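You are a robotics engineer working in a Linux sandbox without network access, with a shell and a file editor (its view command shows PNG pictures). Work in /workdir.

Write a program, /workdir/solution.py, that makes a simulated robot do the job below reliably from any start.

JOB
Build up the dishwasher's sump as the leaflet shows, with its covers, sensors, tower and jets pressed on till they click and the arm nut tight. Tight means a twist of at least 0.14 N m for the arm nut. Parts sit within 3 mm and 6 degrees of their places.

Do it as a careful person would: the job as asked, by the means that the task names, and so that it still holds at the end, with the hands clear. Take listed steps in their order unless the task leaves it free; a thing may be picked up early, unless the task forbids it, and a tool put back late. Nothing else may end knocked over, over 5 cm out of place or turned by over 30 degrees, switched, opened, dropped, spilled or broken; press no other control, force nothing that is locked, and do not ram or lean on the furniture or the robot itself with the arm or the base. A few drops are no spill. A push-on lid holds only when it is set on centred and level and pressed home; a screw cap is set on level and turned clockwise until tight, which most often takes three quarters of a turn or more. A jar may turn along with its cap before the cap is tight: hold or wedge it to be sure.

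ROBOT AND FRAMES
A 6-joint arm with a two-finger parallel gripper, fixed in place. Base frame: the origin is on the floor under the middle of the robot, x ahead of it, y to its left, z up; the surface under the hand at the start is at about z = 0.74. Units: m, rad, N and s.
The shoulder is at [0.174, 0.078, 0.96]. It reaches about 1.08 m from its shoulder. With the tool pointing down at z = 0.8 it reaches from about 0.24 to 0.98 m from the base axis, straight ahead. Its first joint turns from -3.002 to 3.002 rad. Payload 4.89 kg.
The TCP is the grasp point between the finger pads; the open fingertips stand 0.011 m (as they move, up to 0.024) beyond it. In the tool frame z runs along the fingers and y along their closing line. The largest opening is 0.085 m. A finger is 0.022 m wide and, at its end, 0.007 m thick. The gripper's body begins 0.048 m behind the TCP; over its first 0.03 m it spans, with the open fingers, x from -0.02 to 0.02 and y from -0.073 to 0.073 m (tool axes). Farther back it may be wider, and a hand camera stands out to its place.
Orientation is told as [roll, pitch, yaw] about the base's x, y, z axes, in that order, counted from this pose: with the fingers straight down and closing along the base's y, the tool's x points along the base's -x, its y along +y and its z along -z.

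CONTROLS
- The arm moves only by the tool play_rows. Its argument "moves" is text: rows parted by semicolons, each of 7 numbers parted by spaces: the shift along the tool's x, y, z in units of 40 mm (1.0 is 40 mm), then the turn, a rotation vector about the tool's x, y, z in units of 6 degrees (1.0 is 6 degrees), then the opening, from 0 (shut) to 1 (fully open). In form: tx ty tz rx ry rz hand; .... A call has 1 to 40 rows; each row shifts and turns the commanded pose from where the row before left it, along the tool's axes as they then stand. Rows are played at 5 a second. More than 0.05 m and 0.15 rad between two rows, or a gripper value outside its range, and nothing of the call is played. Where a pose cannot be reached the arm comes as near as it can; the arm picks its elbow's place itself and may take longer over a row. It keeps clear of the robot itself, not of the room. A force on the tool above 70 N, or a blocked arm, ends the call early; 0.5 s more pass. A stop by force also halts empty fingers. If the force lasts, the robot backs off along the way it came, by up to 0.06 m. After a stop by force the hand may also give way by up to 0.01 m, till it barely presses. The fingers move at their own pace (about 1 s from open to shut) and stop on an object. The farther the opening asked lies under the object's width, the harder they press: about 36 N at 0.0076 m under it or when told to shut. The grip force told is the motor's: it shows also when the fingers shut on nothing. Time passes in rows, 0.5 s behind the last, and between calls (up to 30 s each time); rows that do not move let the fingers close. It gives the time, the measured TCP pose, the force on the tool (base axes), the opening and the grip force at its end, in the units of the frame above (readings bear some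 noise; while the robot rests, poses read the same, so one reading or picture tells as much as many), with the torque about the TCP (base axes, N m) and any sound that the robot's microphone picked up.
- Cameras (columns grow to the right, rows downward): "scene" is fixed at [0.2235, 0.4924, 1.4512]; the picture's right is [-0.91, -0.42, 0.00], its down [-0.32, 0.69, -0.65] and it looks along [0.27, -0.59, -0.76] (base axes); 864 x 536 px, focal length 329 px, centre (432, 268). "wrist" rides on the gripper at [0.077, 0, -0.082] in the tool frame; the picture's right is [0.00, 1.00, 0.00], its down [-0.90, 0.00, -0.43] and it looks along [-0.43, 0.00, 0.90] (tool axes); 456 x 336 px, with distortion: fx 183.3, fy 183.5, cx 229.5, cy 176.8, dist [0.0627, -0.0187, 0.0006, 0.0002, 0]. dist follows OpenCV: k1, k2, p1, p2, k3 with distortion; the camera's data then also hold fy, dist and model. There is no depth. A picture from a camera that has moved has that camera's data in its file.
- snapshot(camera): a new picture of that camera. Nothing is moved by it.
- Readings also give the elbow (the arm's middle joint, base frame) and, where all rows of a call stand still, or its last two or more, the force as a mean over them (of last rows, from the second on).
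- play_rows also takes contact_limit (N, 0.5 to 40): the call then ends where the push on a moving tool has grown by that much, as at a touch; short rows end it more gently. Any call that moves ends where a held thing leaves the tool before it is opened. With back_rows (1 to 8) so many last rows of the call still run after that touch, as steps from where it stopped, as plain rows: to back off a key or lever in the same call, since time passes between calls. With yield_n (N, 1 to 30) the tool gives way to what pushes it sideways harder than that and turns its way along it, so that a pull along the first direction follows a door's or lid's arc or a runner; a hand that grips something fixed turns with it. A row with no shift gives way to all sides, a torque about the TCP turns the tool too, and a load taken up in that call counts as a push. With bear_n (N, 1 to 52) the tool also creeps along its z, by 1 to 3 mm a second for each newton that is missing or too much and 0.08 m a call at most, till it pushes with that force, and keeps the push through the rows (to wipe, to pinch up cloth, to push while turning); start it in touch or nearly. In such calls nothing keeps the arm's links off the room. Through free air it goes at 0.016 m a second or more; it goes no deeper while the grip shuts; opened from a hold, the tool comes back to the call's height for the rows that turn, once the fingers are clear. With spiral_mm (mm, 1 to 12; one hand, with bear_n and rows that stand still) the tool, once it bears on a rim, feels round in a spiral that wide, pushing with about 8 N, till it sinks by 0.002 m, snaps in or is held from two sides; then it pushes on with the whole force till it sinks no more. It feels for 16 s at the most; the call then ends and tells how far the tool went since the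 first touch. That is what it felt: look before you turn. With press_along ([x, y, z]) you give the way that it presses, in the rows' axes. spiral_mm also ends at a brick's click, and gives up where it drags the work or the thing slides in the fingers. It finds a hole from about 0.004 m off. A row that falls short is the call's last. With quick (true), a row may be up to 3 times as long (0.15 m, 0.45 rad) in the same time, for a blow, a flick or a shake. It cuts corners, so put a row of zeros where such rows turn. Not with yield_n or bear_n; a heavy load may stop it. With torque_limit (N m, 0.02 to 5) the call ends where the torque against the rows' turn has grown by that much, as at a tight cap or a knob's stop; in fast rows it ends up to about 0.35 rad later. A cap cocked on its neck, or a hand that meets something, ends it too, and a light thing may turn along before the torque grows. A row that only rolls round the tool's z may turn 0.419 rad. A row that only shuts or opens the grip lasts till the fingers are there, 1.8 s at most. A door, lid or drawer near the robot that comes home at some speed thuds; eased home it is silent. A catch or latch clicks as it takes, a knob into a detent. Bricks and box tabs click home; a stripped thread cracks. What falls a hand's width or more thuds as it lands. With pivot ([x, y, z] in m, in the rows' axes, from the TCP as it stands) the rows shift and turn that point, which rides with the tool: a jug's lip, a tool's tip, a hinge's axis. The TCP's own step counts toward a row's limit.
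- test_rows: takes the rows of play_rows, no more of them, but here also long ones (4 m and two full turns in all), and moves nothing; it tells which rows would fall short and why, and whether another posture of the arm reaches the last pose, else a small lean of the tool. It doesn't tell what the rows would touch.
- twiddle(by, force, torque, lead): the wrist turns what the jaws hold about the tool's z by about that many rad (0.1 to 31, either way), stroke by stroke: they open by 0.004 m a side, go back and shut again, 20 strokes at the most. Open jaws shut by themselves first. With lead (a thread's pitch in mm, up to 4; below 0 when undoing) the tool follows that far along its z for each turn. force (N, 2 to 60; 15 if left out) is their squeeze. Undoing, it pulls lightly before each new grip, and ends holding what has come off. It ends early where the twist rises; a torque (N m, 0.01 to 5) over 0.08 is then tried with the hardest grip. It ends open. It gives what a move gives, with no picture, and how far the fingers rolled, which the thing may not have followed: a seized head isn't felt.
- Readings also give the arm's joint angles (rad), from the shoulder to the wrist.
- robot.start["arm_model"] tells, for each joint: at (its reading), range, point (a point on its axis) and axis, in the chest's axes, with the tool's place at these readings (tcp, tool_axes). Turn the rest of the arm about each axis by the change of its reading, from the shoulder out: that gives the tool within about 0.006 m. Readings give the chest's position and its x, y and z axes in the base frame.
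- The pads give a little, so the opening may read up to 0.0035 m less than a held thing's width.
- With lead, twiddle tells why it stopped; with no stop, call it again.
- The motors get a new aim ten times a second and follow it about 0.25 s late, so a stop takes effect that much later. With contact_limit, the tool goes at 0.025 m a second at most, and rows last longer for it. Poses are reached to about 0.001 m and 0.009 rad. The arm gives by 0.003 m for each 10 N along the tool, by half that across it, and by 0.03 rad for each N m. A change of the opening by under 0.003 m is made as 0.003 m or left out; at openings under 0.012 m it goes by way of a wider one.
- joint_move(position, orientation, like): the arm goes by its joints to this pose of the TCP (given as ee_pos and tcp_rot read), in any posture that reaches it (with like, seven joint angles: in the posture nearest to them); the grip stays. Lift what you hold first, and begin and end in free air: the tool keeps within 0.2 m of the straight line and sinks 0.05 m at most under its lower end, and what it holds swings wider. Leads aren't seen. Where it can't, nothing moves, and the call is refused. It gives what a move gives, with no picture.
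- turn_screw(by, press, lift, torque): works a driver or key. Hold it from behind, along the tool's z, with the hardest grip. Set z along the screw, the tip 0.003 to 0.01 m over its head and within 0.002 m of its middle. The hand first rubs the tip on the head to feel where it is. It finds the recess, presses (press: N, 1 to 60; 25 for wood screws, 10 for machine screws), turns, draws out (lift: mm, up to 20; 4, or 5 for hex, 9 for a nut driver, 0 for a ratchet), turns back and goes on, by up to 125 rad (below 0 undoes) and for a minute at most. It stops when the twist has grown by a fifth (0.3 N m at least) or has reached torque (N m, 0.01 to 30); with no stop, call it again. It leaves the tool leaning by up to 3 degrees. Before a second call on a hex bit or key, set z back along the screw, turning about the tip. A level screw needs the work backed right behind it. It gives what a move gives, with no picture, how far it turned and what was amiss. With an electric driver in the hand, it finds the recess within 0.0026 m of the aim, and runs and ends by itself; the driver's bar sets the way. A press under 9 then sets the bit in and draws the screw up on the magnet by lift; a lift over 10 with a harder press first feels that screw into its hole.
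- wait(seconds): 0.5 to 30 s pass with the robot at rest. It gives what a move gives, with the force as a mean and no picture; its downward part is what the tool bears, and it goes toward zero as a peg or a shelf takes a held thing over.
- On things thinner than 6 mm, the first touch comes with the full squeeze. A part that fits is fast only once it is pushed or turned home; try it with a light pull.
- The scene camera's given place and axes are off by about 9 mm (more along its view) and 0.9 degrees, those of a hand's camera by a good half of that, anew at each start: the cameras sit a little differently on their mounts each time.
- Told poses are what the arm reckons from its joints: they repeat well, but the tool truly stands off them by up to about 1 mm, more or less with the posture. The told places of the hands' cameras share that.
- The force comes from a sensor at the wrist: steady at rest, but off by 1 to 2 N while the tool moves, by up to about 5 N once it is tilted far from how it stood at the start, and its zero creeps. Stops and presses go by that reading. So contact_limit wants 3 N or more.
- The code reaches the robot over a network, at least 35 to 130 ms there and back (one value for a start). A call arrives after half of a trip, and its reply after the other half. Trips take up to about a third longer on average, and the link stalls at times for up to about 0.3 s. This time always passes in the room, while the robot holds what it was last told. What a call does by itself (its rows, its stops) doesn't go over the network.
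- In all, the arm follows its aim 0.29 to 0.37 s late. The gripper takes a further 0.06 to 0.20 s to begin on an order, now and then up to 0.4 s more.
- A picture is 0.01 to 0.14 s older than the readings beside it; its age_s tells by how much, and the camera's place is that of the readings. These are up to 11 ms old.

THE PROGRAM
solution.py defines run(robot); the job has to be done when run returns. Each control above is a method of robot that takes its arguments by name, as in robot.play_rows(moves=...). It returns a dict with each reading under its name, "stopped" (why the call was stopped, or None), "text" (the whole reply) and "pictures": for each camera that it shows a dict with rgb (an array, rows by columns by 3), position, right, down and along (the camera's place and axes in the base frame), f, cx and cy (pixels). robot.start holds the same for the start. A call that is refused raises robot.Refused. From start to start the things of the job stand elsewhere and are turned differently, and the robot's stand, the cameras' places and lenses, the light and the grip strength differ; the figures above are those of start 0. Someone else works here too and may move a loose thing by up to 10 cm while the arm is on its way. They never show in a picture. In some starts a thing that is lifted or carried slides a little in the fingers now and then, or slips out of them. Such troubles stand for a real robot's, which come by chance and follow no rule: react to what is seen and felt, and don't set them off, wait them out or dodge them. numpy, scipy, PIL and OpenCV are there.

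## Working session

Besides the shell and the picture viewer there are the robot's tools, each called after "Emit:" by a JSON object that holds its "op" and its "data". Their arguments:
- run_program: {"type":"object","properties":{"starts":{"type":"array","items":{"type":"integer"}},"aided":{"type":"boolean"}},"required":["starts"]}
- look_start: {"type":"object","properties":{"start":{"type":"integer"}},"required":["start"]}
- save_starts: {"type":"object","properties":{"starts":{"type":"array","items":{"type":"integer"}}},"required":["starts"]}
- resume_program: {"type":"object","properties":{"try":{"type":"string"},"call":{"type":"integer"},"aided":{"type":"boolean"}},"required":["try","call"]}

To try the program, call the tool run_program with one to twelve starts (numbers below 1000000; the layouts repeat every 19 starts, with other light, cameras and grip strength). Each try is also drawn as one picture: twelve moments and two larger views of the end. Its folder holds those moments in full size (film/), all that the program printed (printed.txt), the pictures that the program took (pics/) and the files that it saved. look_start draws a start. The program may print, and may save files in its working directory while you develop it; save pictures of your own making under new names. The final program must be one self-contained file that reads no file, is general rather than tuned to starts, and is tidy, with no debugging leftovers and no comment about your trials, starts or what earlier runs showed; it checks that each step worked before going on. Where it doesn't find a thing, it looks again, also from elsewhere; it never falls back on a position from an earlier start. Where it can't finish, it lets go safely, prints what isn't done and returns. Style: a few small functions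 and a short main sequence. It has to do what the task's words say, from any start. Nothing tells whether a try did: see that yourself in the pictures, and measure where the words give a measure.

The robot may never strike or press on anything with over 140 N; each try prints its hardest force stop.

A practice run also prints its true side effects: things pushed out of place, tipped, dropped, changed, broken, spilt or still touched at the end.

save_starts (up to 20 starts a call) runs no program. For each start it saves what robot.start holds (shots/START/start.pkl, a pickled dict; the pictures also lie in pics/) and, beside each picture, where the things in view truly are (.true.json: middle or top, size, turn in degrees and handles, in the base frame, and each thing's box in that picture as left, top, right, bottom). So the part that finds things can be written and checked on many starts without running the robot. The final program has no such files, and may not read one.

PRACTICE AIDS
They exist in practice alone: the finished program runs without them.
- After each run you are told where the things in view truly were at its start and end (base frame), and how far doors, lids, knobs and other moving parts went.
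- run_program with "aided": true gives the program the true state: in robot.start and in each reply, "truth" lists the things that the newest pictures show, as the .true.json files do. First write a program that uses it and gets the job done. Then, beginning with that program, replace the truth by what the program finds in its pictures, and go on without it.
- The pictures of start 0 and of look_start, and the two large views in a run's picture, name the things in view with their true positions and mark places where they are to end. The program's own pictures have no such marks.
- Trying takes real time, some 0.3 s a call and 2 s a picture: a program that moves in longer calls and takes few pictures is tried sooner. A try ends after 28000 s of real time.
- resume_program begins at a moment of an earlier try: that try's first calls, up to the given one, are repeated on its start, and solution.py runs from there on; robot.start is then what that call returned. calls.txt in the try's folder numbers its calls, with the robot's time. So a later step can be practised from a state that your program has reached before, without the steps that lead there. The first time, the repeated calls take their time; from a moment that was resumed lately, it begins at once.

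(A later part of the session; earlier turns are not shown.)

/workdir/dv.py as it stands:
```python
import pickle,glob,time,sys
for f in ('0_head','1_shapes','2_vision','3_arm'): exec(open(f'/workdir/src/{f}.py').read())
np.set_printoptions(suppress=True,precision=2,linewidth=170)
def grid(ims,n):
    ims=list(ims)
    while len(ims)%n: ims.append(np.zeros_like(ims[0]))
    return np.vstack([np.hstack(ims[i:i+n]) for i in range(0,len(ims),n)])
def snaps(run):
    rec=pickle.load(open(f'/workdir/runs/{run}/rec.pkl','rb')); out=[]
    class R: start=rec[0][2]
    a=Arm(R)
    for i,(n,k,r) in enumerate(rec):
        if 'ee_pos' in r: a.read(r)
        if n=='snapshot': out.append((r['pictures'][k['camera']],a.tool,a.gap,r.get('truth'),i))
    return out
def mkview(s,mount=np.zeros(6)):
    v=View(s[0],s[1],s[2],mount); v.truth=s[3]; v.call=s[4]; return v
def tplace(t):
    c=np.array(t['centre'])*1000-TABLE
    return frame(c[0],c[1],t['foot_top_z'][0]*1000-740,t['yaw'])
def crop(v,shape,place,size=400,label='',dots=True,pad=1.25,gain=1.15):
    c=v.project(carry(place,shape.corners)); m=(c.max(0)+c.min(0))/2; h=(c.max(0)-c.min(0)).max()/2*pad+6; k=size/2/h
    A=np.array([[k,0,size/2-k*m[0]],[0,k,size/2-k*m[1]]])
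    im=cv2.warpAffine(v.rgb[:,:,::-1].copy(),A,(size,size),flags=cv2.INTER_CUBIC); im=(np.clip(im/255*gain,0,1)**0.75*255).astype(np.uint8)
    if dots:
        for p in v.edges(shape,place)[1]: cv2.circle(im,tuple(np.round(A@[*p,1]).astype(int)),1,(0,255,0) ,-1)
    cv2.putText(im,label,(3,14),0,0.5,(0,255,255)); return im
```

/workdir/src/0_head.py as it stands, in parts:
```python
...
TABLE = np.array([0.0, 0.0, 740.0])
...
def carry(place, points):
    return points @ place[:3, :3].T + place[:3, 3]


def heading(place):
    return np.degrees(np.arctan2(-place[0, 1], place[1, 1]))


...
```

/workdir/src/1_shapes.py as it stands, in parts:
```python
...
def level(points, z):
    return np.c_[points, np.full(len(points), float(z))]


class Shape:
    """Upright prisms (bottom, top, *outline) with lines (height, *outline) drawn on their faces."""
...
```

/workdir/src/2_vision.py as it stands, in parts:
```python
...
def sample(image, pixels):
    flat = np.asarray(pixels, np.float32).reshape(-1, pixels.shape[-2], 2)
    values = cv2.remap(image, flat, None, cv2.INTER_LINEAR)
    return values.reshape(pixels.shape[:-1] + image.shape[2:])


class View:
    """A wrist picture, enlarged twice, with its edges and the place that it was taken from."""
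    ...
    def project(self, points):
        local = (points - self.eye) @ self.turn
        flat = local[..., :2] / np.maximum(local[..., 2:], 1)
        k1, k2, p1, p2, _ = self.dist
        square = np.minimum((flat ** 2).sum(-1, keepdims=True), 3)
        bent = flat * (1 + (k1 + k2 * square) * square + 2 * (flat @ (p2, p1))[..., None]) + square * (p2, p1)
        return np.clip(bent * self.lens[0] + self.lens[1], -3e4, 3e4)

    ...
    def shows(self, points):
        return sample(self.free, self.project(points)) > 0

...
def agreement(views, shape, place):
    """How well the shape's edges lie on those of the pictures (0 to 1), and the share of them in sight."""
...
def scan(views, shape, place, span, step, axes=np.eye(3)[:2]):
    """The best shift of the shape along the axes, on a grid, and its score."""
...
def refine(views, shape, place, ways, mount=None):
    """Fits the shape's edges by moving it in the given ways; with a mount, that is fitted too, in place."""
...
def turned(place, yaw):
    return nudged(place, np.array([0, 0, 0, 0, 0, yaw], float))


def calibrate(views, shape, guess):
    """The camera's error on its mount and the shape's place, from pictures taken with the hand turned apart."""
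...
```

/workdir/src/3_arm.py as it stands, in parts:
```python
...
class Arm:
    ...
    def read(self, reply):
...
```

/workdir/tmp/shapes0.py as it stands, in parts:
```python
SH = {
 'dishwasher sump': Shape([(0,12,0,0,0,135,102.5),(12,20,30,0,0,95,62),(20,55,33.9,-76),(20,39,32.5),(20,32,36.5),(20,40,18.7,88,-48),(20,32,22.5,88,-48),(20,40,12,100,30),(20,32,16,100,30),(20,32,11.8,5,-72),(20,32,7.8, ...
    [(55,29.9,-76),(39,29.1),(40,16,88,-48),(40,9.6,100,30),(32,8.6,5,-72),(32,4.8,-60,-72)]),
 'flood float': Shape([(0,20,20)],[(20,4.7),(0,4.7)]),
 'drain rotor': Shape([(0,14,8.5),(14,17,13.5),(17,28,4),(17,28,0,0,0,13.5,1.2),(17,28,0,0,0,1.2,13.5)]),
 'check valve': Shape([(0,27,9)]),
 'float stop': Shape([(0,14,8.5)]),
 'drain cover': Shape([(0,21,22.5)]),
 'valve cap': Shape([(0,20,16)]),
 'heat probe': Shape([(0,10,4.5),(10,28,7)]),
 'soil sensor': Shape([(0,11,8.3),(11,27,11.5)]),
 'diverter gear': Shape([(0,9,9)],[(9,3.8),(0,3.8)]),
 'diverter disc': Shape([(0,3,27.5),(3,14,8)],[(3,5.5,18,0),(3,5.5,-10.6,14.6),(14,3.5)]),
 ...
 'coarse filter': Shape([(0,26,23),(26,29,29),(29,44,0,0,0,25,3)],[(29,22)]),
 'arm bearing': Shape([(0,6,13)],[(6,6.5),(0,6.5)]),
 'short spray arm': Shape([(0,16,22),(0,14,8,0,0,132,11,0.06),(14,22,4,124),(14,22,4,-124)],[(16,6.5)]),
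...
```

View /workdir/tmp/a.jpg

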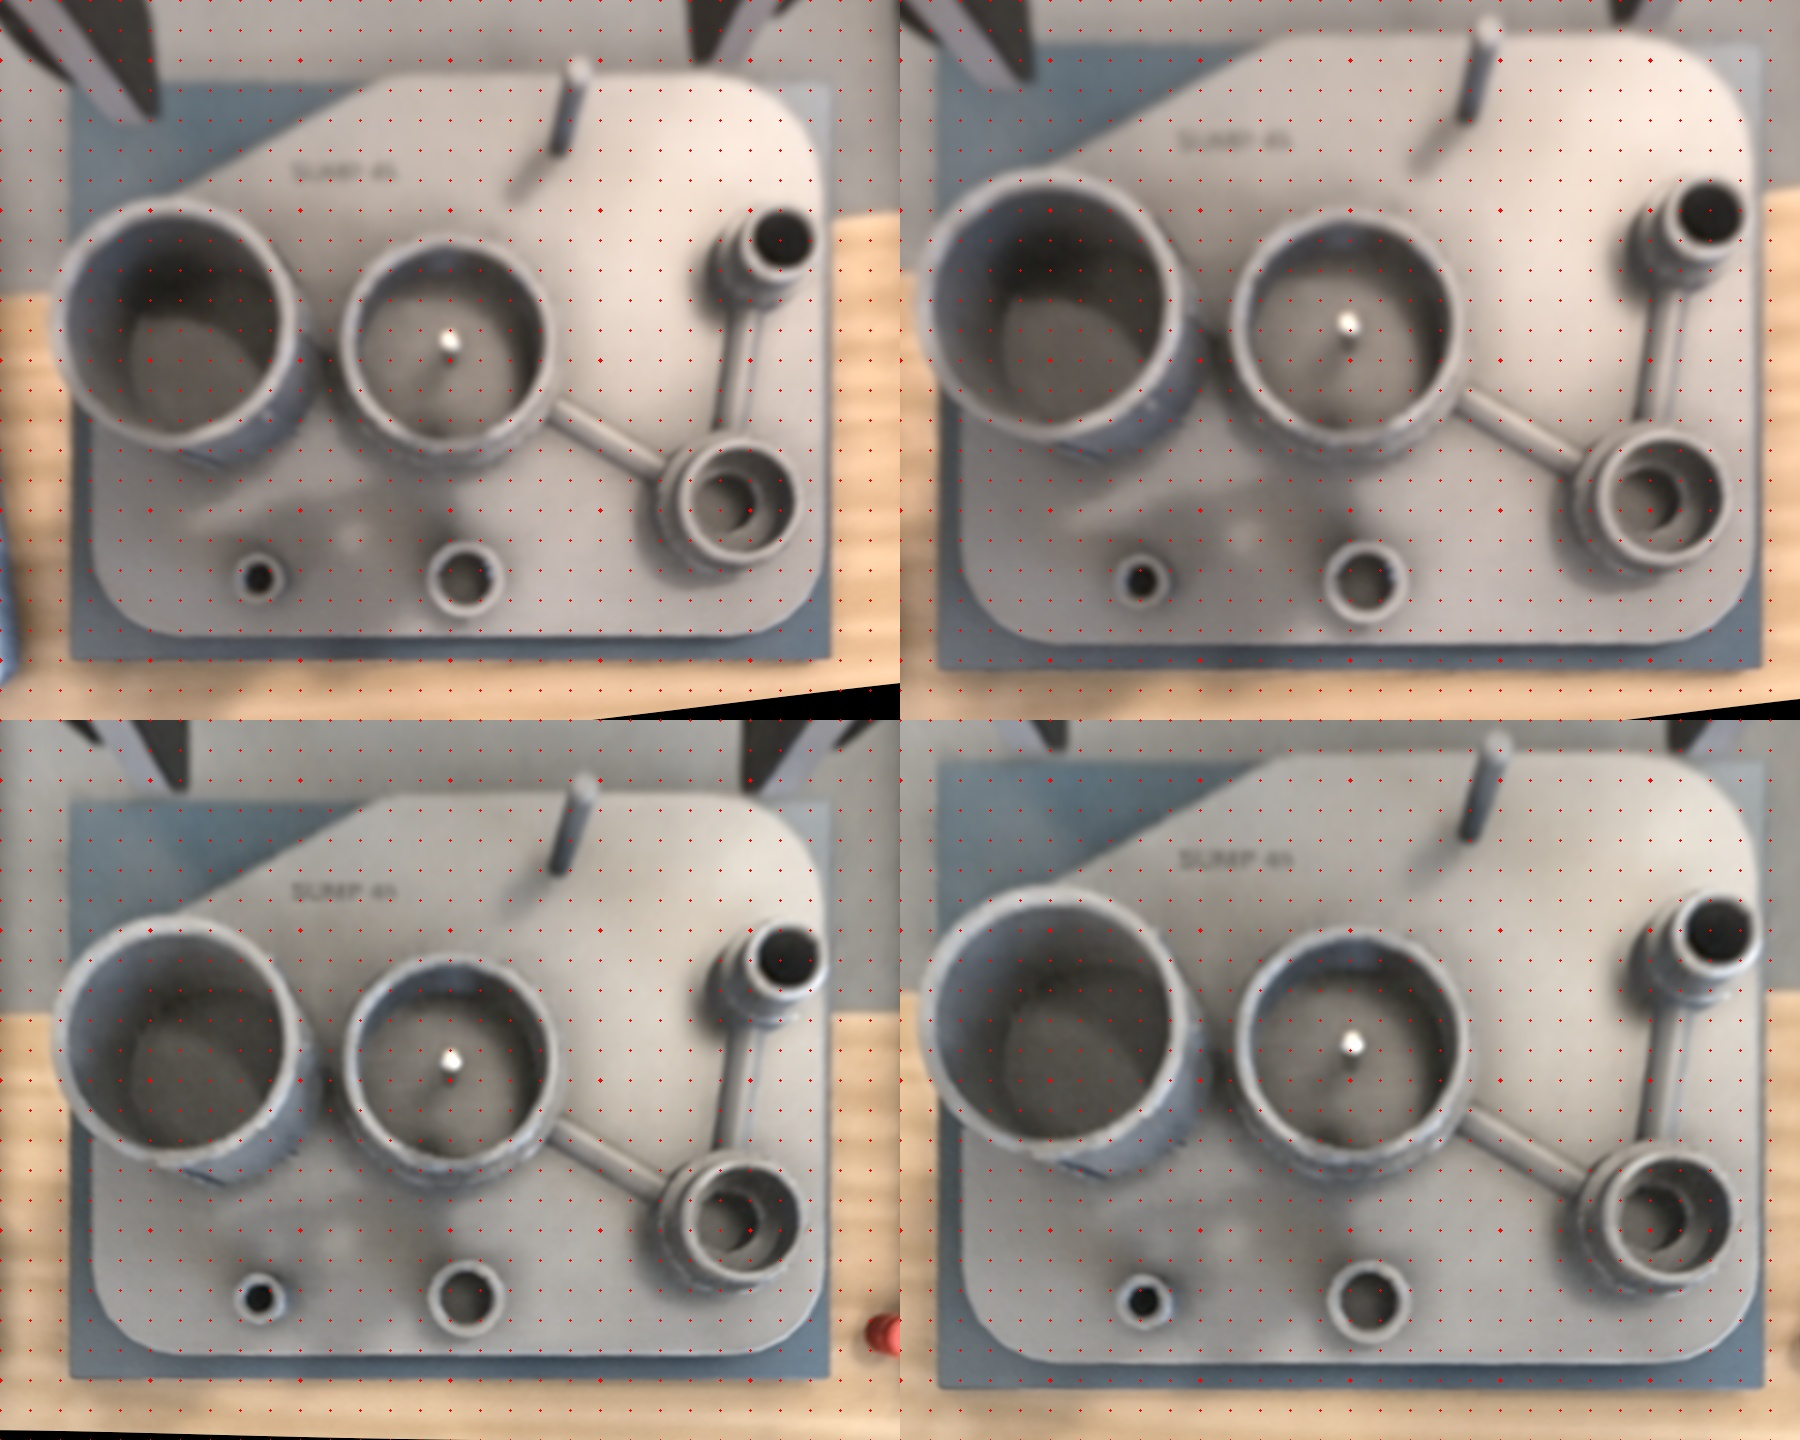

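```bash
cd /workdir; cat > tmp/a.py <<'E'
exec(open('dv.py').read().replace("exec(open(f'/workdir/src/{f}.py').read())","exec(open(f'/workdir/src/{f}.py').read().replace('unknown[6:] * 3','unknown[6:] * (3,3,300)'))")); exec(open('tmp/shapes0.py').read())
out={}
def mk(q): return Shape([(0,q[0],0,0,0,135,102.5),(q[0],20,q[1],q[2],q[3],q[4]-q[1],q[5]-q[1]),(20,55,q[6],-76),(20,q[7],q[8]),(20,32,q[9]),(20,40,q[10],88,-48),(20,32,q[11],88,-48),(20,40,q[12],100,30),(20,32,q[13],100,30),(20,32,q[14],5,-72),(20,32,q[15],-60,-72),(20,q[16],q[17],36,70)],
    [(55,q[18],-76),(q[7],q[19]),(40,q[20],88,-48),(40,q[21],100,30),(32,q[22],5,-72),(32,q[23],-60,-72)])
q=np.array([6,30,2.5,2,122.5,94,33.9,39,32.5,36.5,18.7,22.5,12,16,11.8,7.8,54,3.5,29.9,29.1,16,9.6,8.6,4.8]); sh=mk(q); D=[]
for s in (2,3,4,5,8,10,11,12,13,14,16,18):
    S=snaps(f'011_start{s}'); V=[mkview(x) for x in S[3:6]]
    t=[t for t in V[1].truth if t['name']=='dishwasher sump'][0]
    P,mount=calibrate(V,sh,tplace(t))
    V+= [mkview(S[i],mount) for i in (0,2,7)+tuple(range(len(S)-7,len(S)))]
    V=[v for v in V if agreement([v],sh,P)[1]>0.15]
    for k in range(4): P=refine(V,sh,P,SLIDE_AND_TURN,mount)
    print(s,P[:2,3]-tplace(t)[:2,3],round(heading(P)-t['yaw'],2),mount,np.array([agreement([v],sh,P)[0] for v in V]))
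    out[s]=(P,mount)
    for v in V[:3]: v.rgb=v.slope=v.soft_lines=None
    if s in (2,8,10,14,16,13): D.append((V[:3],P))
pickle.dump(out,open('tmp/cal.pkl','wb'))
def sc(q): sh=mk(q); return np.mean([agreement(V,sh,P)[0] for V,P in D])
b=sc(q)
for st in (1,0.4,0.2):
    for i in range(len(q)):
        for d in (st,-st):
            while True:
                r=q.copy(); r[i]+=d; c=sc(r)
                if c<=b+1e-4: break
                q,b=r,c
    print(b,q)
E
time python tmp/a.py
```

```text
2 [ 0.51 -0.96] -0.44 [ 4.13  1.36 -5.33 -0.13 -0.12 -0.66] [0.53 0.56 0.54 0.44 0.45 0.44 0.45 0.44 0.48 0.24]
3 [0.11 0.11] -0.42 [ 4.32  0.56 -6.55  0.36 -0.35  0.32] [0.53 0.55 0.53 0.43 0.29 0.3  0.28 0.25 0.19]
4 [0.41 0.04] 3.87 [-6.   -2.05  4.14 -0.87  0.41 -3.85] [0.51 0.48 0.53 0.17 0.02 0.01 0.09 0.21]
5 [ 0.76 -0.11] 4.79 [ 2.76 -4.06 -4.34  0.39 -0.94 -4.67] [0.47 0.44 0.45 0.45 0.02 0.06 0.09]
8 [0.17 0.39] -1.18 [ 7.07 -6.85 -4.52  0.2  -0.16  0.25] [0.48 0.51 0.5  0.42 0.22 0.21 0.19 0.11]
10 [-0.74  0.09] 0.04 [ 4.03  3.98 -0.02  0.02 -0.24  0.22] [0.52 0.53 0.53 0.45 0.39 0.42 0.37 0.37 0.25]
11 [-0.7   0.09] 0.33 [-1.78  0.87 -2.5   0.32 -0.12  0.87] [0.49 0.49 0.52 0.43 0.43 0.34 0.32]
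12 [ 0.45 -0.03] -2.03 [-11.66   4.22   6.03  -0.36   0.29   1.82] [0.51 0.49 0.48 0.45 0.11 0.11 0.15]
13 [ 0.85 -0.64] -0.49 [ 6.03 -2.52 -6.59  0.09  0.07  0.69] [0.5  0.5  0.5  0.46 0.23 0.3  0.27 0.28 0.38]
14 [ 0.58 -1.01] -0.31 [-7.01 -2.41  7.05 -0.29 -0.02 -0.16] [0.54 0.53 0.54 0.49 0.42 0.31 0.3 ]
16 [-0.07 -0.64] -0.22 [-5.13 -2.36  5.    0.31  0.07  0.47] [0.53 0.51 0.51 0.46 0.29 0.42 0.34 0.37 0.44 0.24]
18 [ 0.02 -0.43] -0.98 [-0.41  0.82 -5.34  0.    0.74  1.23] [0.53 0.53 0.51 0.41 0.18 0.19 0.26 0.27]
0.5379408331188362 [  7.   32.    2.5   2.  121.5  94.   33.9  39.   32.5  35.5  18.7  22.5  12.   16.   11.8   7.8  55.    3.5  29.9  29.1  16.    9.6   8.6   4.8]
0.5462867569667306 [  7.4  31.6   2.5   2.  121.9  93.6  33.9  39.   32.5  35.9  18.7  22.5  12.   16.4  11.8   7.8  55.    3.5  29.9  29.1  16.    9.6   8.6   4.8]
0.5500742688525119 [  7.4  30.6   2.3   1.8 121.9  93.4  33.9  39.   32.5  35.7  18.7  22.5  12.   16.4  11.8   7.8  55.    3.5  29.9  29.1  16.    9.4   8.6   4.6]
real	0m39.757s
user	0m48.414s
sys	0m0.721s
```

```bash
cd /workdir; python - <<'E'
s=open('tmp/shapes0.py').read()
a=s.index("Shape([(0,12"); b=s.index(" 'flood float'")
s=s[:a]+"""Shape([(0,7.5,0,0,0,135,102.5),(7.5,20,30,2.3,1.8,92,63.5),(20,55,33.9,-76),(20,39,32.5),(20,32,35.7),(20,40,18.7,88,-48),(20,32,22.5,88,-48),(20,40,12,100,30),(20,32,16.3,100,30),(20,32,11.8,5,-72),(20,32,7.8,-60,-72),(20,55,3.5,36,70)],
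    [(55,29.9,-76),(39,29.1),(40,16,88,-48),(40,9.5,100,30),(32,8.6,5,-72),(32,4.7,-60,-72)]),
"""+s[b:]
open('tmp/shapes0.py','w').write(s)
E
cat > tmp/a.py <<'E'
exec(open('dv.py').read()); exec(open('tmp/shapes0.py').read())
out={}; sh=SH['dishwasher sump']
for s in (2,3,4,5,8,10,11,12,13,14,16,18):
    S=snaps(f'011_start{s}'); V=[mkview(x) for x in S[3:6]]
    t=[t for t in V[1].truth if t['name']=='dishwasher sump'][0]
    P,mount=calibrate(V,sh,tplace(t))
    e=heading(P)-t['yaw']; P=turned(P,-e); Q=Rotation.from_euler('z',e,degrees=True); mount[:3]=Q.apply(mount[:3]+(77,0,0))-(77,0,0); mount[3:]=(Q*Rotation.from_rotvec(mount[3:],degrees=True)).as_rotvec(degrees=True)
    for v in V: v.mount(mount)
    P=refine(V,sh,P,SLIDE,mount)
    V+= [mkview(S[i],mount) for i in (0,1,2,6,7)+tuple(range(len(S)-7,len(S)))]
    V=[v for v in V if agreement([v],sh,P)[1]>0.15]
    for k in range(3): P=refine(V,sh,P,SLIDE_AND_TURN,mount)
    print(s,P[:2,3]-tplace(t)[:2,3],round(heading(P)-t['yaw'],2),mount,np.array([agreement([v],sh,P)[0] for v in V]))
    out[s]=(P,mount)
pickle.dump(out,open('tmp/cal.pkl','wb'))
E
time python tmp/a.py
```

```text
2 [ 0.55 -0.97] -0.44 [ 4.19  1.46 -5.25 -0.1  -0.14 -0.68] [0.55 0.59 0.55 0.45 0.43 0.43 0.43 0.48 0.47 0.27]
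3 [0.16 0.15] 0.08 [ 4.52  0.26 -6.31  0.42 -0.41 -0.18] [0.55 0.58 0.55 0.44 0.39 0.43 0.36 0.41]
4 [ 0.42 -0.13] 0.37 [-5.52  2.28  4.24 -0.5   0.22 -0.3 ] [0.55 0.53 0.55 0.52 0.42 0.29 0.31 0.41]
5 [ 0.81 -0.36] -0.12 [-0.42 -0.09 -5.39  0.11  0.07  0.22] [0.52 0.51 0.5  0.48 0.32 0.37 0.26 0.33]
8 [0.14 0.44] -0.29 [ 6.3  -7.57 -4.79  0.27  0.02 -0.62] [0.5  0.55 0.51 0.44 0.39 0.37]
10 [-0.71  0.06] 0.04 [ 4.08  3.81  0.13 -0.04 -0.27  0.2 ] [0.54 0.56 0.55 0.46 0.35 0.4  0.36 0.37]
11 [-0.69  0.06] 0.33 [-1.59  0.78 -2.42  0.29 -0.18  0.84] [0.51 0.52 0.54 0.44 0.43 0.33 0.35]
12 [0.43 0.11] 0.02 [-9.    2.75  6.7  -0.34 -0.49 -0.19] [0.53 0.52 0.54 0.47 0.41 0.32 0.33]
13 [ 0.9 -0.6] -0.27 [ 6.24 -2.92 -6.42  0.04  0.    0.47] [0.52 0.55 0.53 0.48 0.32 0.41 0.33 0.35 0.39]
14 [ 0.59 -1.  ] -0.31 [-6.99 -2.45  7.14 -0.31 -0.04 -0.17] [0.57 0.58 0.56 0.5  0.38 0.32 0.31]
16 [-0.05 -0.66] -0.21 [-5.13 -2.29  5.04  0.35  0.07  0.45] [0.56 0.56 0.53 0.46 0.32 0.43 0.34 0.39 0.39 0.44 0.27]
18 [-0.  -0.3] 0.41 [ 1.45 -0.02 -4.91  0.15  0.2  -0.13] [0.54 0.56 0.54 0.43 0.4  0.36 0.38 0.27]
real	0m23.346s
user	0m31.994s
sys	0m0.797s
```

```bash
cd /workdir; cat >> dv.py <<'E'
CAL=pickle.load(open('/workdir/tmp/cal.pkl','rb'))
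def old_views(run,names=None):
    c=np.load('/workdir/tmp/c0.npy'); m=np.r_[c[:3]*1000+(0,0,0.2),np.degrees(c[3:6])]; out=[]
    for i,p in enumerate(pickle.load(open(f'/workdir/runs/{run}/shots.pkl','rb'))):
        if p['cam']!='wrist' or (names and not names(i,p['name'])): continue
        T=np.eye(4); T[:3,:3]=p['R']; T[:3,3]=p['p']*1000-TABLE
        v=View(p,T,85,m); v.truth=p['truth']; v.name=p['name']; out.append(v)
    return out
def tr(v,n): return [t for t in v.truth if t['name']==n]
E
cat > tmp/a.py <<'E'
exec(open('dv.py').read()); exec(open('tmp/shapes0.py').read())
names=['drain rotor','soil sensor','diverter disc','spray tower','fine filter','flat screen','coarse filter','short spray arm']
best={n:[] for n in names}
def consider(V):
  for v in V:
    for n in names:
        for t in tr(v,n):
            if t['tilt']>3: continue
            P=tplace(t); a,sh=agreement([v],SH[n],P); d=np.linalg.norm(v.eye-P[:3,3]); el=(v.eye[2]-P[2,3])/d
            if sh>0.85 and d<260:
                _,P=scan([v],SH[n],P,2,1); P=refine([v],SH[n],P,SLIDE)
                best[n].append((d*(0.3+el),crop(v,SH[n],P,440,f'{n} {agreement([v],SH[n],P)[0]:.2f}',pad=1.05)))
consider(old_views('004_start0',lambda i,n:i>=15))
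for s in (2,10,14,16):
    for x in snaps(f'011_start{s}'): consider([mkview(x,CAL[s][1])])
ims=[]
for n in names:
    b=sorted(best[n],key=lambda x:x[0]); ims+=[b[0][1],b[len(b)//3][1]]
cv2.imwrite('tmp/a.jpg',grid(ims,4))
E
time python tmp/a.py
```

```text
real	0m3.751s
user	0m3.818s
sys	0m0.302s
```

View /workdir/tmp/a.jpg

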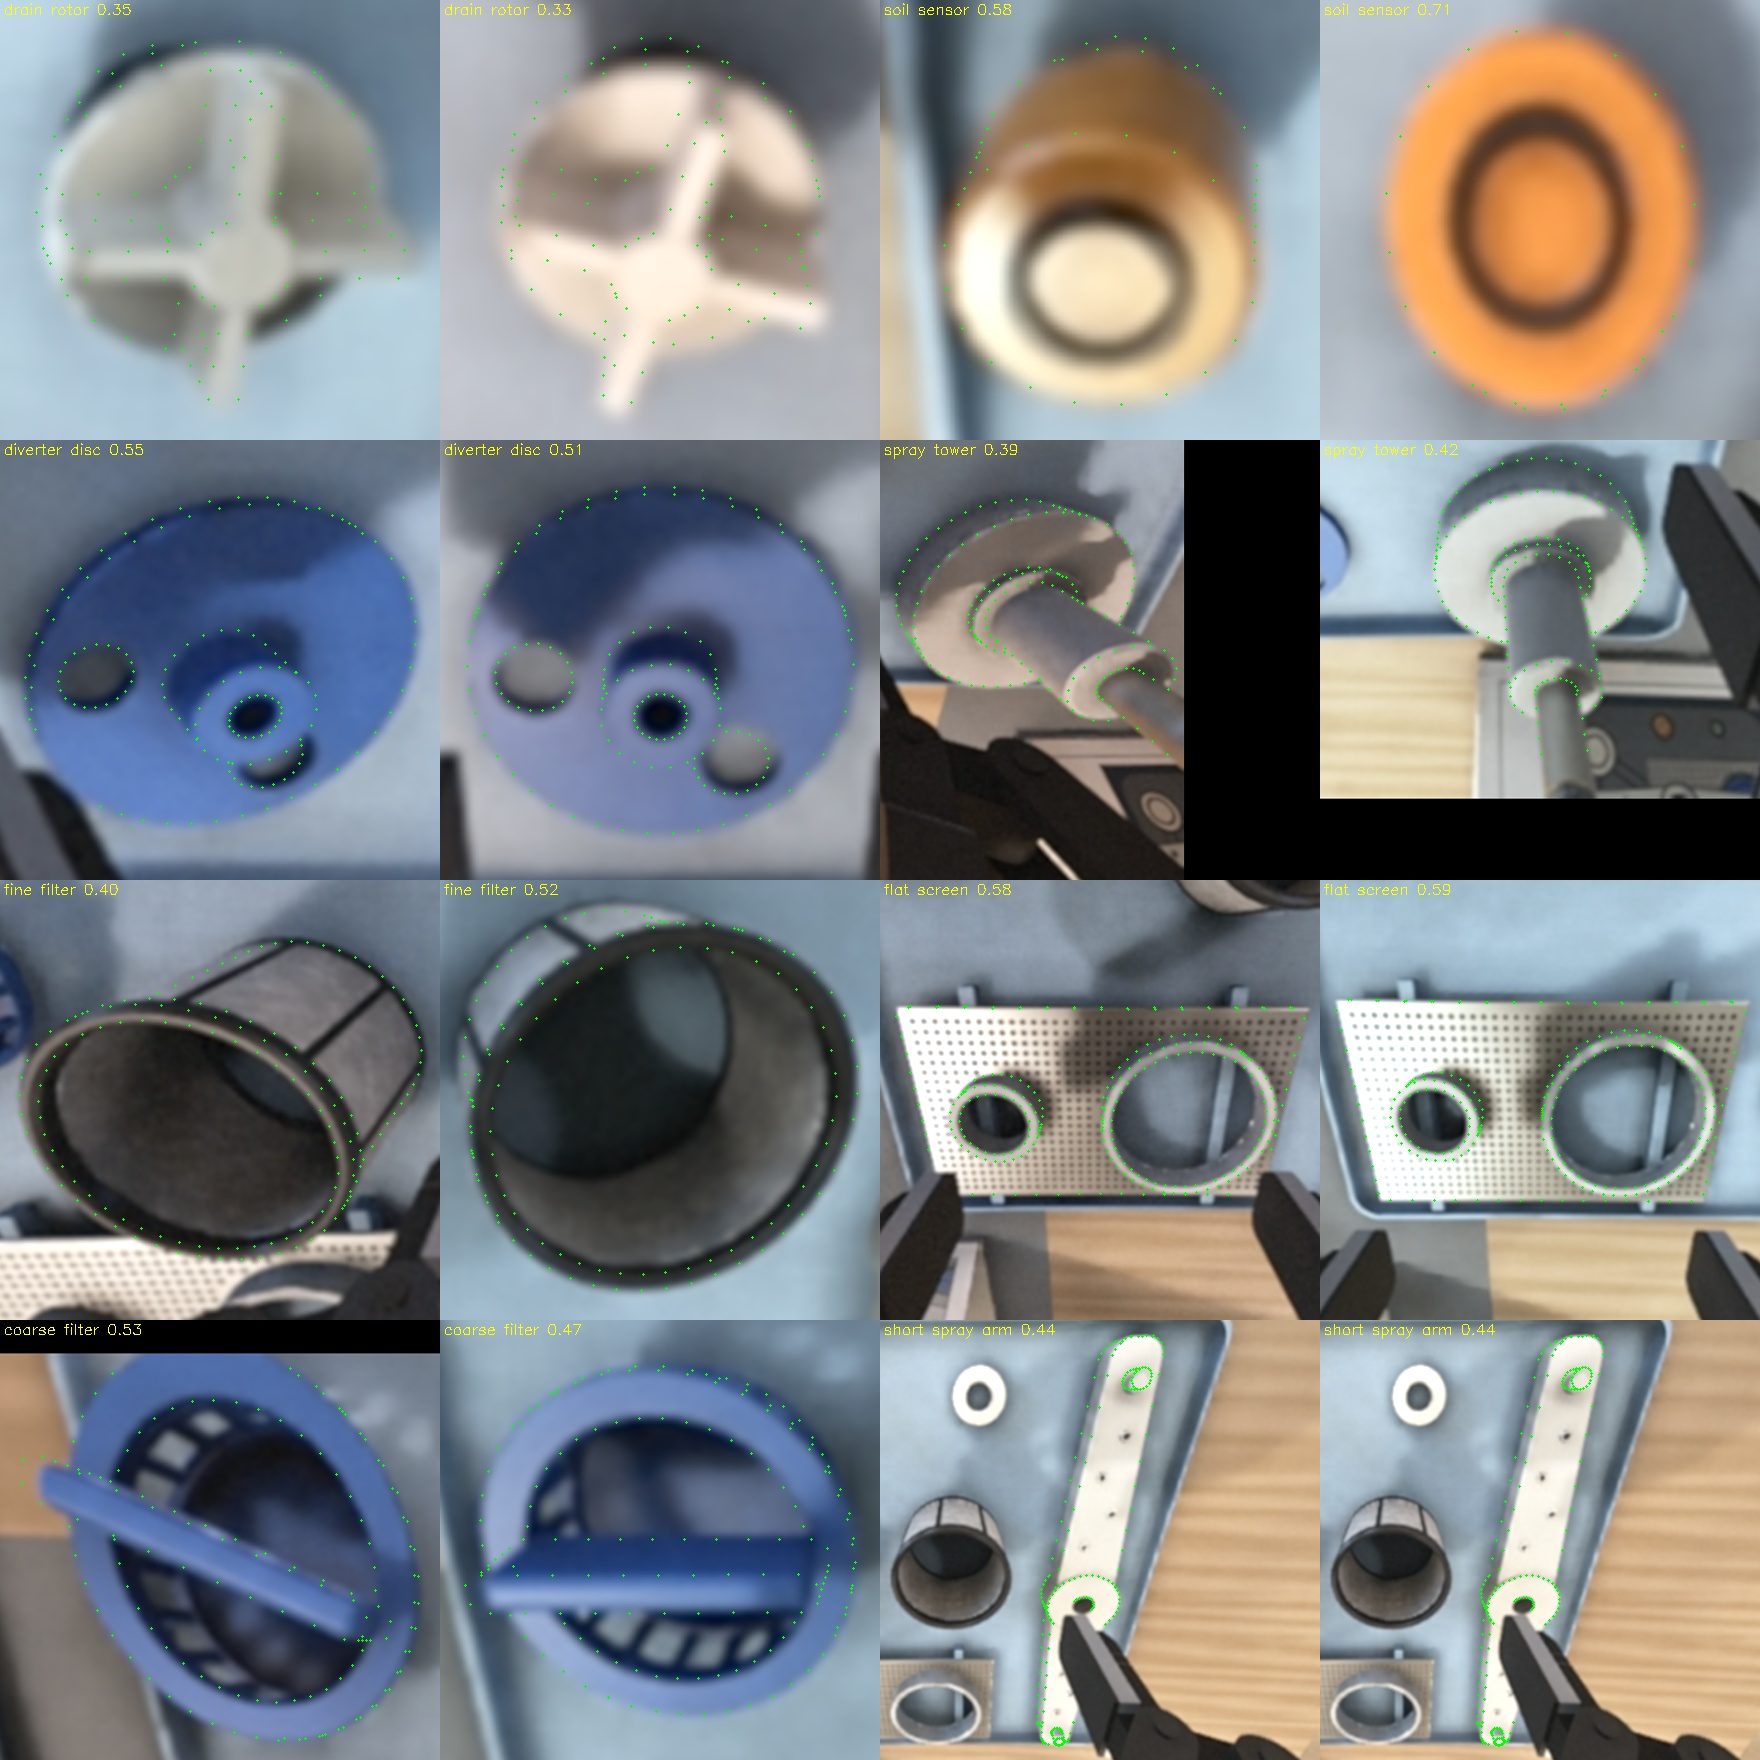

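```bash
cd /workdir; cat >> dv.py <<'E'
import copy
def cut(v,shape,place,pad=30):
    c=v.project(carry(place,shape.corners)); a=np.maximum(c.min(0)-pad,0).astype(int); b=np.minimum(c.max(0)+pad,(912,672)).astype(int); w=copy.copy(v)
    for k in ('rgb','slope','lines','soft_lines','free'): setattr(w,k,getattr(v,k)[a[1]:b[1],a[0]:b[0]].copy())
    w.lens=v.lens[0],v.lens[1]-a; return w
E
cat > tmp/fit.py <<'E'
exec(open('dv.py').read()); exec(open('tmp/shapes0.py').read())
F={
 'flood float': (lambda q:Shape([(0,q[0],q[1])],[(q[0],q[2])]),[20,20,4.7]),
 'drain rotor': (lambda q:Shape([(0,q[0],q[1]),(q[0],q[2],q[3]),(q[2],27.5,q[4]),(q[2],27.5,0,0,0,q[5],q[6]),(q[2],27.5,0,0,0,q[6],q[5])]),[14,8.5,16,13.5,4,13.5,1.2]),
 'check valve': (lambda q:Shape([(0,q[0],q[1]),(q[0],q[2],q[3])]),[20,8.4,26.5,9]),
 'float stop': (lambda q:Shape([(0,q[0],q[1])]),[14,8.5]),
 'drain cover': (lambda q:Shape([(0,q[0],q[1])],[(q[0],q[2])]),[21,22.5,14]),
 'valve cap': (lambda q:Shape([(0,q[0],q[1])]),[20,16]),
 'soil sensor': (lambda q:Shape([(0,q[0],q[1]),(q[0],q[2],q[3])],[(q[2],q[4]),(q[2],q[5])]),[11,8.3,27,11.5,6.8,5.2]),
 'diverter gear': (lambda q:Shape([(0,q[0],q[1])],[(q[0],q[2])]),[9,9,3.8]),
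 'diverter disc': (lambda q:Shape([(0,q[0],q[1]),(q[0],14,q[2])],[(q[0],q[3],q[4],q[8]),(q[0],q[3],q[5],q[6]),(14,q[7])]),[3,27.5,8,5.5,18,-10.6,14.6,3.5,0]),
 'spray tower': (lambda q:Shape([(0,q[0],q[1]),(q[0],q[2],q[3]),(q[2],q[4],q[5]),(q[4],88,q[6])]),[17,36.5,20,17,56,12.75,5.75]),
 'fine filter': (lambda q:Shape([(0,q[0],q[1]),(q[0],49,q[2])],[(49,q[3])]),[45,27,29,26.5]),
 'flat screen': (lambda q:Shape([(0,q[0],0,0,0,q[1],q[2]),(q[0],13,q[3],q[4]),(q[0],13,q[5],q[4]+76)],[(13,q[6],q[4]),(13,q[7],q[4]+76)]),[2,75,43,33.5,-34,17,30,13.5]),
 'coarse filter': (lambda q:Shape([(0,q[0],q[1]),(q[0],q[2],q[3]),(q[2],q[7],0,0,0,q[4],q[5])],[(q[2],q[6])]),[26,23,29,29,23,3,22,43]),
 'arm bearing': (lambda q:Shape([(0,q[0],q[1])],[(q[0],q[2])]),[6,13,6.5]),
 'short spray arm': (lambda q:Shape([(0,q[0],q[1]),(0,q[2],q[3],0,0,140-q[3],q[4]-q[3],q[5]/100),(q[2],22,q[6],q[7]),(q[2],22,q[6],-q[7])],[(q[0],q[8])]),[16,22,14,10,19,5,4,124,6.5]),
 'arm nut': (lambda q:Shape([(0,q[0],q[1])]),[15,14.7]),
 'end jet': (lambda q:Shape([(0,q[0],q[1])],[(q[0],q[2])]),[13,7.5,2.1]),
}
D={n:{} for n in F}
def consider(v,key):
    for n in F:
        for t in tr(v,n):
            if t['tilt']>3: continue
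            P=tplace(t); sh=agreement([v],SH[n],P)[1]; d=np.linalg.norm(v.eye-P[:3,3])
            if sh>0.7 and d<(330 if n in('short spray arm','flat screen') else 230): D[n].setdefault((key,*np.round(P[:2,3]/6)),[P,[]])[1].append((d,cut(v,SH[n],P)))
for r in ('004_start0',):
    for v in old_views(r,lambda i,n:i>=15): consider(v,0)
for s in (2,3,10,11,14,16,18):
    for x in snaps(f'011_start{s}'): consider(mkview(x,CAL[s][1]),s)
pickle.dump({n:[(P,[v.__dict__ for d,v in V]) for P,V in D[n].values()] for n in D},open('tmp/cuts.pkl','wb'))
for n,(mk,q) in F.items():
    q=np.array(q,float); G=[[P,[v for d,v in sorted(V,key=lambda x:x[0])[:4]]] for P,V in D[n].values()]
    def sc(q): sh=mk(q); return np.mean([agreement(V,sh,P)[0] for P,V in G])
    for st in (1,0.5,0.25):
        for g in G: g[0]=refine(g[1],mk(q),g[0],SLIDE_AND_TURN if n in('drain rotor','flat screen','short spray arm','coarse filter') else SLIDE)
        b=sc(q)
        for i in range(len(q)):
            for d in (st,-st):
                for k in range(4):
                    r=q.copy(); r[i]+=d; c=sc(r)
                    if c<=b+1e-3: break
                    q,b=r,c
    print(n,len(G),round(b,2),q,flush=True)
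E
time python tmp/fit.py
```

```text
flood float 8 0.74 [19.   20.    4.45]
drain rotor 8 0.42 [17.   8.  19.  13.5  4.  13.   1.2]
check valve 7 0.58 [19.5   8.4  25.5   8.75]
float stop 8 0.49 [14.    8.25]
drain cover 8 0.58 [21.  22.5 15. ]
valve cap 8 0.53 [19.5 16. ]
soil sensor 8 0.62 [12.    7.3  28.   11.25  7.05  4.7 ]
diverter gear 8 0.58 [ 9.   10.    4.05]
diverter disc 8 0.62 [  4.5   27.5    7.75   5.75  18.   -11.6   13.6    3.25   0.  ]
spray tower 2 0.39 [18.   36.5  22.   17.25 55.75 12.75  5.75]
fine filter 9 0.55 [45.5  29.   29.   25.75]
flat screen 8 0.62 [  2.25  75.    43.    33.5  -33.75  17.25  30.    13.25]
coarse filter 8 0.61 [28.75 24.   29.   29.   23.    3.   22.5  43.5 ]
arm bearing 8 0.68 [ 6.   12.75  6.25]
short spray arm 8 0.52 [ 16.5   21.5   14.    10.25  18.     5.     4.   122.25   6.5 ]
arm nut 1 0.52 [16.5  14.95]
end jet 0 nan [13.   7.5  2.1]
numpy/_core/fromnumeric.py:3860: RuntimeWarning: Mean of empty slice.
  return _methods._mean(a, axis=axis, dtype=dtype,
numpy/_core/_methods.py:144: RuntimeWarning: invalid value encountered in scalar divide
  ret = ret.dtype.type(ret / rcount)

real	0m17.398s
user	0m15.353s
sys	0m2.330s
```

```bash
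cd /workdir; cat > tmp/a.py <<'E'
exec(open('dv.py').read())
for r in ('007_start0','009_start0','010_start0'):
    try: S=pickle.load(open(f'runs/{r}/shots.pkl','rb'))
    except Exception as e: print(r,e); continue
    for i,p in enumerate(S):
        T=p['truth']; a=[t for t in T if t['name']=='short spray arm']
        print(r,i,p['name'],np.round(p['p']*1000-TABLE),[(t['centre'],t['yaw'],t['tilt']) for t in a],[(t['centre'],t['tilt'],round(1000*np.hypot(*(np.array(t['centre'])-a[0]['centre'])[:2]),1)) for t in T if t['name']=='end jet' and a and t['centre'][2]>0.8])
E
python tmp/a.py | sed 's/np.float64//g' | grep -v ' tw ' | cut -c1-220
```

```text
007_start0 0 regrip [646. 182. 144.] [([0.646, 0.181, 0.845], -87.0, 0)] []
007_start0 1 regrip [646. 182. 141.] [([0.646, 0.181, 0.845], -87.0, 0)] []
007_start0 2 regrip [646. 182. 138.] [([0.646, 0.181, 0.845], -87.0, 0)] []
007_start0 3 arm nut done [646. 182. 177.] [([0.646, 0.181, 0.845], -87.0, 0)] []
007_start0 4 end jet pre [ 589. -115.   66.] [([0.646, 0.181, 0.845], -87.0, 0)] []
007_start0 5 end jet over [652.  57. 147.] [([0.646, 0.181, 0.845], -87.0, 0)] []
007_start0 6 end jet done [652.  57. 163.] [([0.646, 0.182, 0.845], -88.0, 0)] []
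007_start0 7 end jet pushed [653.  57. 172.] [([0.646, 0.182, 0.845], -87.0, 0)] []
007_start0 8 end jet pre [606. -75.  66.] [([0.646, 0.182, 0.845], -87.0, 0)] []
007_start0 9 end jet over [639. 305. 147.] [([0.646, 0.182, 0.845], -87.0, 0)] []
007_start0 10 end jet done [639. 304. 165.] [([0.646, 0.181, 0.845], -87.0, 0)] []
007_start0 11 end jet pushed [640. 306. 172.] [([0.646, 0.181, 0.845], -88.0, 0)] []
007_start0 12 probe pre [ 735. -190.  161.] [([0.646, 0.181, 0.845], -88.0, 0)] []
007_start0 13 probe over [ 489. -150.   38.] [([0.646, 0.181, 0.845], -88.0, 0)] []
007_start0 14 s [ 489. -150.   38.] [([0.646, 0.181, 0.845], -88.0, 0)] [([0.641, 0.303, 0.855], 0, (122.1)), ([0.652, 0.06, 0.856], 0, (121.1))]
007_start0 15 heat probe done [ 489. -150.   74.] [([0.646, 0.181, 0.845], -88.0, 0)] [([0.641, 0.303, 0.855], 0, (122.1)), ([0.652, 0.06, 0.856], 0, (121.1))]
007_start0 16 probe up [ 488. -150.   76.] [([0.646, 0.181, 0.845], -88.0, 0)] [([0.641, 0.303, 0.855], 0, (122.1)), ([0.652, 0.06, 0.856], 0, (121.1))]
007_start0 17 heat probe pre [ 488. -151.   99.] [([0.646, 0.181, 0.845], -88.0, 0)] [([0.641, 0.303, 0.855], 0, (122.1)), ([0.652, 0.06, 0.856], 0, (121.1))]
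007_start0 18 heat probe over [573. 238. 134.] [([0.646, 0.181, 0.845], -88.0, 0)] [([0.641, 0.303, 0.855], 0, (122.1)), ([0.652, 0.06, 0.856], 0, (121.1))]
007_start0 19 heat probe done [572. 238. 128.] [([0.646, 0.181, 0.845], -88.0, 0)] [([0.641, 0.303, 0.855], 0, (122.1)), ([0.652, 0.06, 0.856], 0, (121.1))]
007_start0 20 heat probe pushed [572. 238.  96.] [([0.646, 0.181, 0.845], -88.0, 0)] [([0.641, 0.303, 0.855], 0, (122.1)), ([0.652, 0.06, 0.856], 0, (121.1))]
009_start0 0 arm nut done [647. 182. 183.] [([0.646, 0.181, 0.845], -87.0, 0)] []
009_start0 1 end jet pre [ 589. -115.   66.] [([0.646, 0.181, 0.845], -87.0, 0)] []
009_start0 2 end jet over [653.  56. 147.] [([0.646, 0.181, 0.845], -87.0, 0)] [([0.653, 0.056, 0.866], 1, (125.2))]
009_start0 3 s [652.  59. 126.] [([0.646, 0.181, 0.846], -88.0, 5)] [([0.652, 0.058, 0.847], 5, (123.1))]
009_start0 4 end jet done [652.  58. 166.] [([0.646, 0.182, 0.845], -88.0, 0)] [([0.651, 0.06, 0.856], 0, (122.1))]
009_start0 5 end jet pushed [652.  56. 168.] [([0.646, 0.182, 0.845], -88.0, 0)] [([0.651, 0.061, 0.855], 0, (121.1))]
010_start0 2 arm nut done [646. 182. 180.] [([0.646, 0.181, 0.845], -88.0, 0)] []
010_start0 3 end jet pre [ 590. -114.   66.] [([0.646, 0.181, 0.845], -88.0, 0)] []
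010_start0 4 end jet over [650.  56. 147.] [([0.646, 0.181, 0.845], -88.0, 0)] [([0.65, 0.056, 0.866], 0, (125.1))]
010_start0 5 end jet done [650.  56. 177.] [([0.646, 0.182, 0.845], -88.0, 0)] [([0.648, 0.05, 0.855], 90, (132.0))]
010_start0 6 end jet pushed [650.  57. 173.] [([0.646, 0.182, 0.845], -87.0, 0)] [([0.65, 0.05, 0.855], 90, (132.1))]
```

```bash
cd /workdir; cat > tmp/shapes0.py <<'E'
SH = {
 'dishwasher sump': Shape([(0,7.5,0,0,0,135,102.5),(7.5,20,30,2.3,1.8,92,63.5),(20,55,33.9,-76),(20,39,32.5),(20,32,35.7),(20,40,18.7,88,-48),(20,32,22.5,88,-48),(20,40,12,100,30),(20,32,16.3,100,30),(20,32,11.8,5,-72),(20,32,7.8,-60,-72),(20,55,3.5,36,70)],
    [(55,29.9,-76),(39,29.1),(40,16,88,-48),(40,9.5,100,30),(32,8.6,5,-72),(32,4.7,-60,-72)]),
 'flood float': Shape([(0,19.3,20)],[(19.3,4.5),(0,4.5)]),
 'drain rotor': Shape([(0,17,8),(17,19,13.5),(19,27.5,4),(19,27.5,0,0,0,13,1.2),(19,27.5,0,0,0,1.2,13)]),
 'check valve': Shape([(0,26,8.7)]),
 'float stop': Shape([(0,14,8.3)]),
 'drain cover': Shape([(0,21,22.5)]),
 'valve cap': Shape([(0,19.7,16)]),
 'heat probe': Shape([(0,10,4.3),(10,28,7)]),
 'soil sensor': Shape([(0,11,8),(11,27.3,11.3)],[(27.3,7)]),
 'diverter gear': Shape([(0,9,9.6)],[(9,4),(0,4)]),
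 'diverter disc': Shape([(0,4,27.5),(4,14,7.8)],[(4,5.8,18,0),(4,5.8,-11.6,13.8),(14,3.3)]),
 'spray tower': Shape([(0,17.5,36.5),(17.5,22,17.2),(22,56,12.75),(56,88,5.75)]),
 'fine filter': Shape([(0,49,29)],[(49,25.8)]),
 'flat screen': Shape([(0,2,0,0,0,75,43),(2,13,33.5,-34),(2,13,17.2,42)],[(13,30,-34),(13,13.3,42)]),
 'coarse filter': Shape([(0,26,24),(26,29,29),(29,43.5,0,0,0,23,3)],[(29,22.5)]),
 'arm bearing': Shape([(0,6,12.8)],[(6,6.3),(0,6.3)]),
 'short spray arm': Shape([(0,16.3,21.7),(0,14,10,0,0,130,8,0.05),(14,22,4,122),(14,22,4,-122)],[(16.3,6.5)]),
 'arm nut': Shape([(0,15.3,14.8)]),
 'end jet': Shape([(0,13,7.5)],[(13,2.1)]),
}
E
cat > tmp/a.py <<'E'
exec(open('dv.py').read()); exec(open('tmp/shapes0.py').read())
C={}
for s in CAL:
  for i,x in enumerate(snaps(f'011_start{s}')):
    v=mkview(x,CAL[s][1]); P0=CAL[s][0]
    if i==0:
        u,w=np.meshgrid(np.arange(450,540,5),np.arange(0,400,5)); wood=np.median(sample(v.rgb,v.project(np.dstack([u,w,0*u]).reshape(-1,3))),0)
        pl=np.median(sample(v.rgb,v.project(carry(P0,np.array([[x,y,20] for x in range(-100,100,10) for y in (-55,45)])))),0)
        r=v.rgb.reshape(-1,3); blue=r[(r[:,2]>1.15*r[:,0])&(r[:,2]>90)]; tray=np.median(blue,0); print(s,'wood',wood,'plate',pl,pl/pl[1],'tray',tray,tray/tray[1])
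    for t in v.truth:
        n=t['name']
        if n not in SH or t['tilt']>3: continue
        P=tplace(t); sh=SH[n]; pts=np.vstack([level((r-r.mean(0))*0.72+r.mean(0),z) for r,a,b in sh.walls for z in (b,(a+b)/2)]); pts=carry(P,pts)
        if v.shows(pts).mean()>0.95 and np.linalg.norm(v.eye-P[:3,3])<330:
            c=sample(v.rgb,v.project(pts)); C.setdefault(n,[]).append(c[np.random.permutation(len(c))[:20]]/pl*pl[1])
    u,w=np.meshgrid(np.arange(10,900,20),np.arange(10,400,20)); C.setdefault('all',[]).append(v.rgb[w,u].reshape(-1,3)[::6]/pl*pl[1])
ims=[]
for n,c in C.items():
    c=np.vstack(c); im=np.full((300,600,3),255,np.uint8); m=c.sum(1)+30; a=(c[:,0]-c[:,1])/m; b=(c[:,2]-c[:,1])/m
    for k in range(-3,4): cv2.line(im,(150+k*40,0),(150+k*40,300),(210,)*3 if k else (0,)*3); cv2.line(im,(0,150+k*40),(600,150+k*40),(210,)*3 if k else (0,)*3)
    for k in range(6): cv2.line(im,(320+k*50,0),(320+k*50,300),(210,)*3)
    for p,q,col in zip(a,b,c): cc=tuple(int(z) for z in np.minimum(col[::-1],200)); cv2.circle(im,(int(150+400*p),int(150-400*q)),1,cc,-1); cv2.circle(im,(int(320+col.mean()),int(150-400*(q-p))),1,cc,-1)
    cv2.putText(im,n,(3,14),0,0.6,(0,0,0)); ims.append(im)
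cv2.imwrite('tmp/a.jpg',grid(ims,3))
E
time python tmp/a.py
```

```text
2 wood [173.17 131.19  94.39] plate [108.46  98.92  93.14] [1.1  1.   0.94] tray [124.41 136.83 151.37] [0.91 1.   1.11]
3 wood [165.26 131.45  97.72] plate [95.24 89.34 85.15] [1.07 1.   0.95] tray [124.08 138.64 152.75] [0.89 1.   1.1 ]
4 wood [160.98 125.9   94.72] plate [89.2  85.3  85.14] [1.05 1.   1.  ] tray [136.16 152.46 171.75] [0.89 1.   1.13]
5 wood [140.18 114.8   84.55] plate [78.98 78.53 73.59] [1.01 1.   0.94] tray [116.21 137.71 152.52] [0.84 1.   1.11]
8 wood [154.38 114.49  82.26] plate [98.58 86.99 79.23] [1.13 1.   0.91] tray [104.42 114.79 127.18] [0.91 1.   1.11]
10 wood [187.49 152.45 112.65] plate [97.26 93.01 88.  ] [1.05 1.   0.95] tray [150.86 170.79 184.49] [0.88 1.   1.08]
11 wood [152.16 115.35  83.59] plate [79.33 73.37 70.54] [1.08 1.   0.96] tray [113.92 126.37 140.57] [0.9  1.   1.11]
12 wood [131.87  98.24  69.51] plate [69.06 62.64 58.76] [1.1  1.   0.94] tray [100.26 110.45 119.65] [0.91 1.   1.08]
13 wood [148.57 111.13  79.44] plate [77.61 71.31 66.97] [1.09 1.   0.94] tray [113.22 126.61 140.07] [0.89 1.   1.11]
14 wood [136.06 103.92  76.84] plate [83.39 77.85 74.06] [1.07 1.   0.95] tray [121.71 135.41 149.4 ] [0.9 1.  1.1]
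16 wood [155.38 112.79  78.71] plate [86.87 75.8  70.05] [1.15 1.   0.92] tray [106.47 114.37 127.37] [0.93 1.   1.11]
18 wood [173.9  138.85 104.96] plate [89.58 87.49 88.12] [1.02 1.   1.01] tray [133.05 153.01 174.35] [0.87 1.   1.14]
real	0m5.309s
user	0m5.308s
sys	0m0.329s
```

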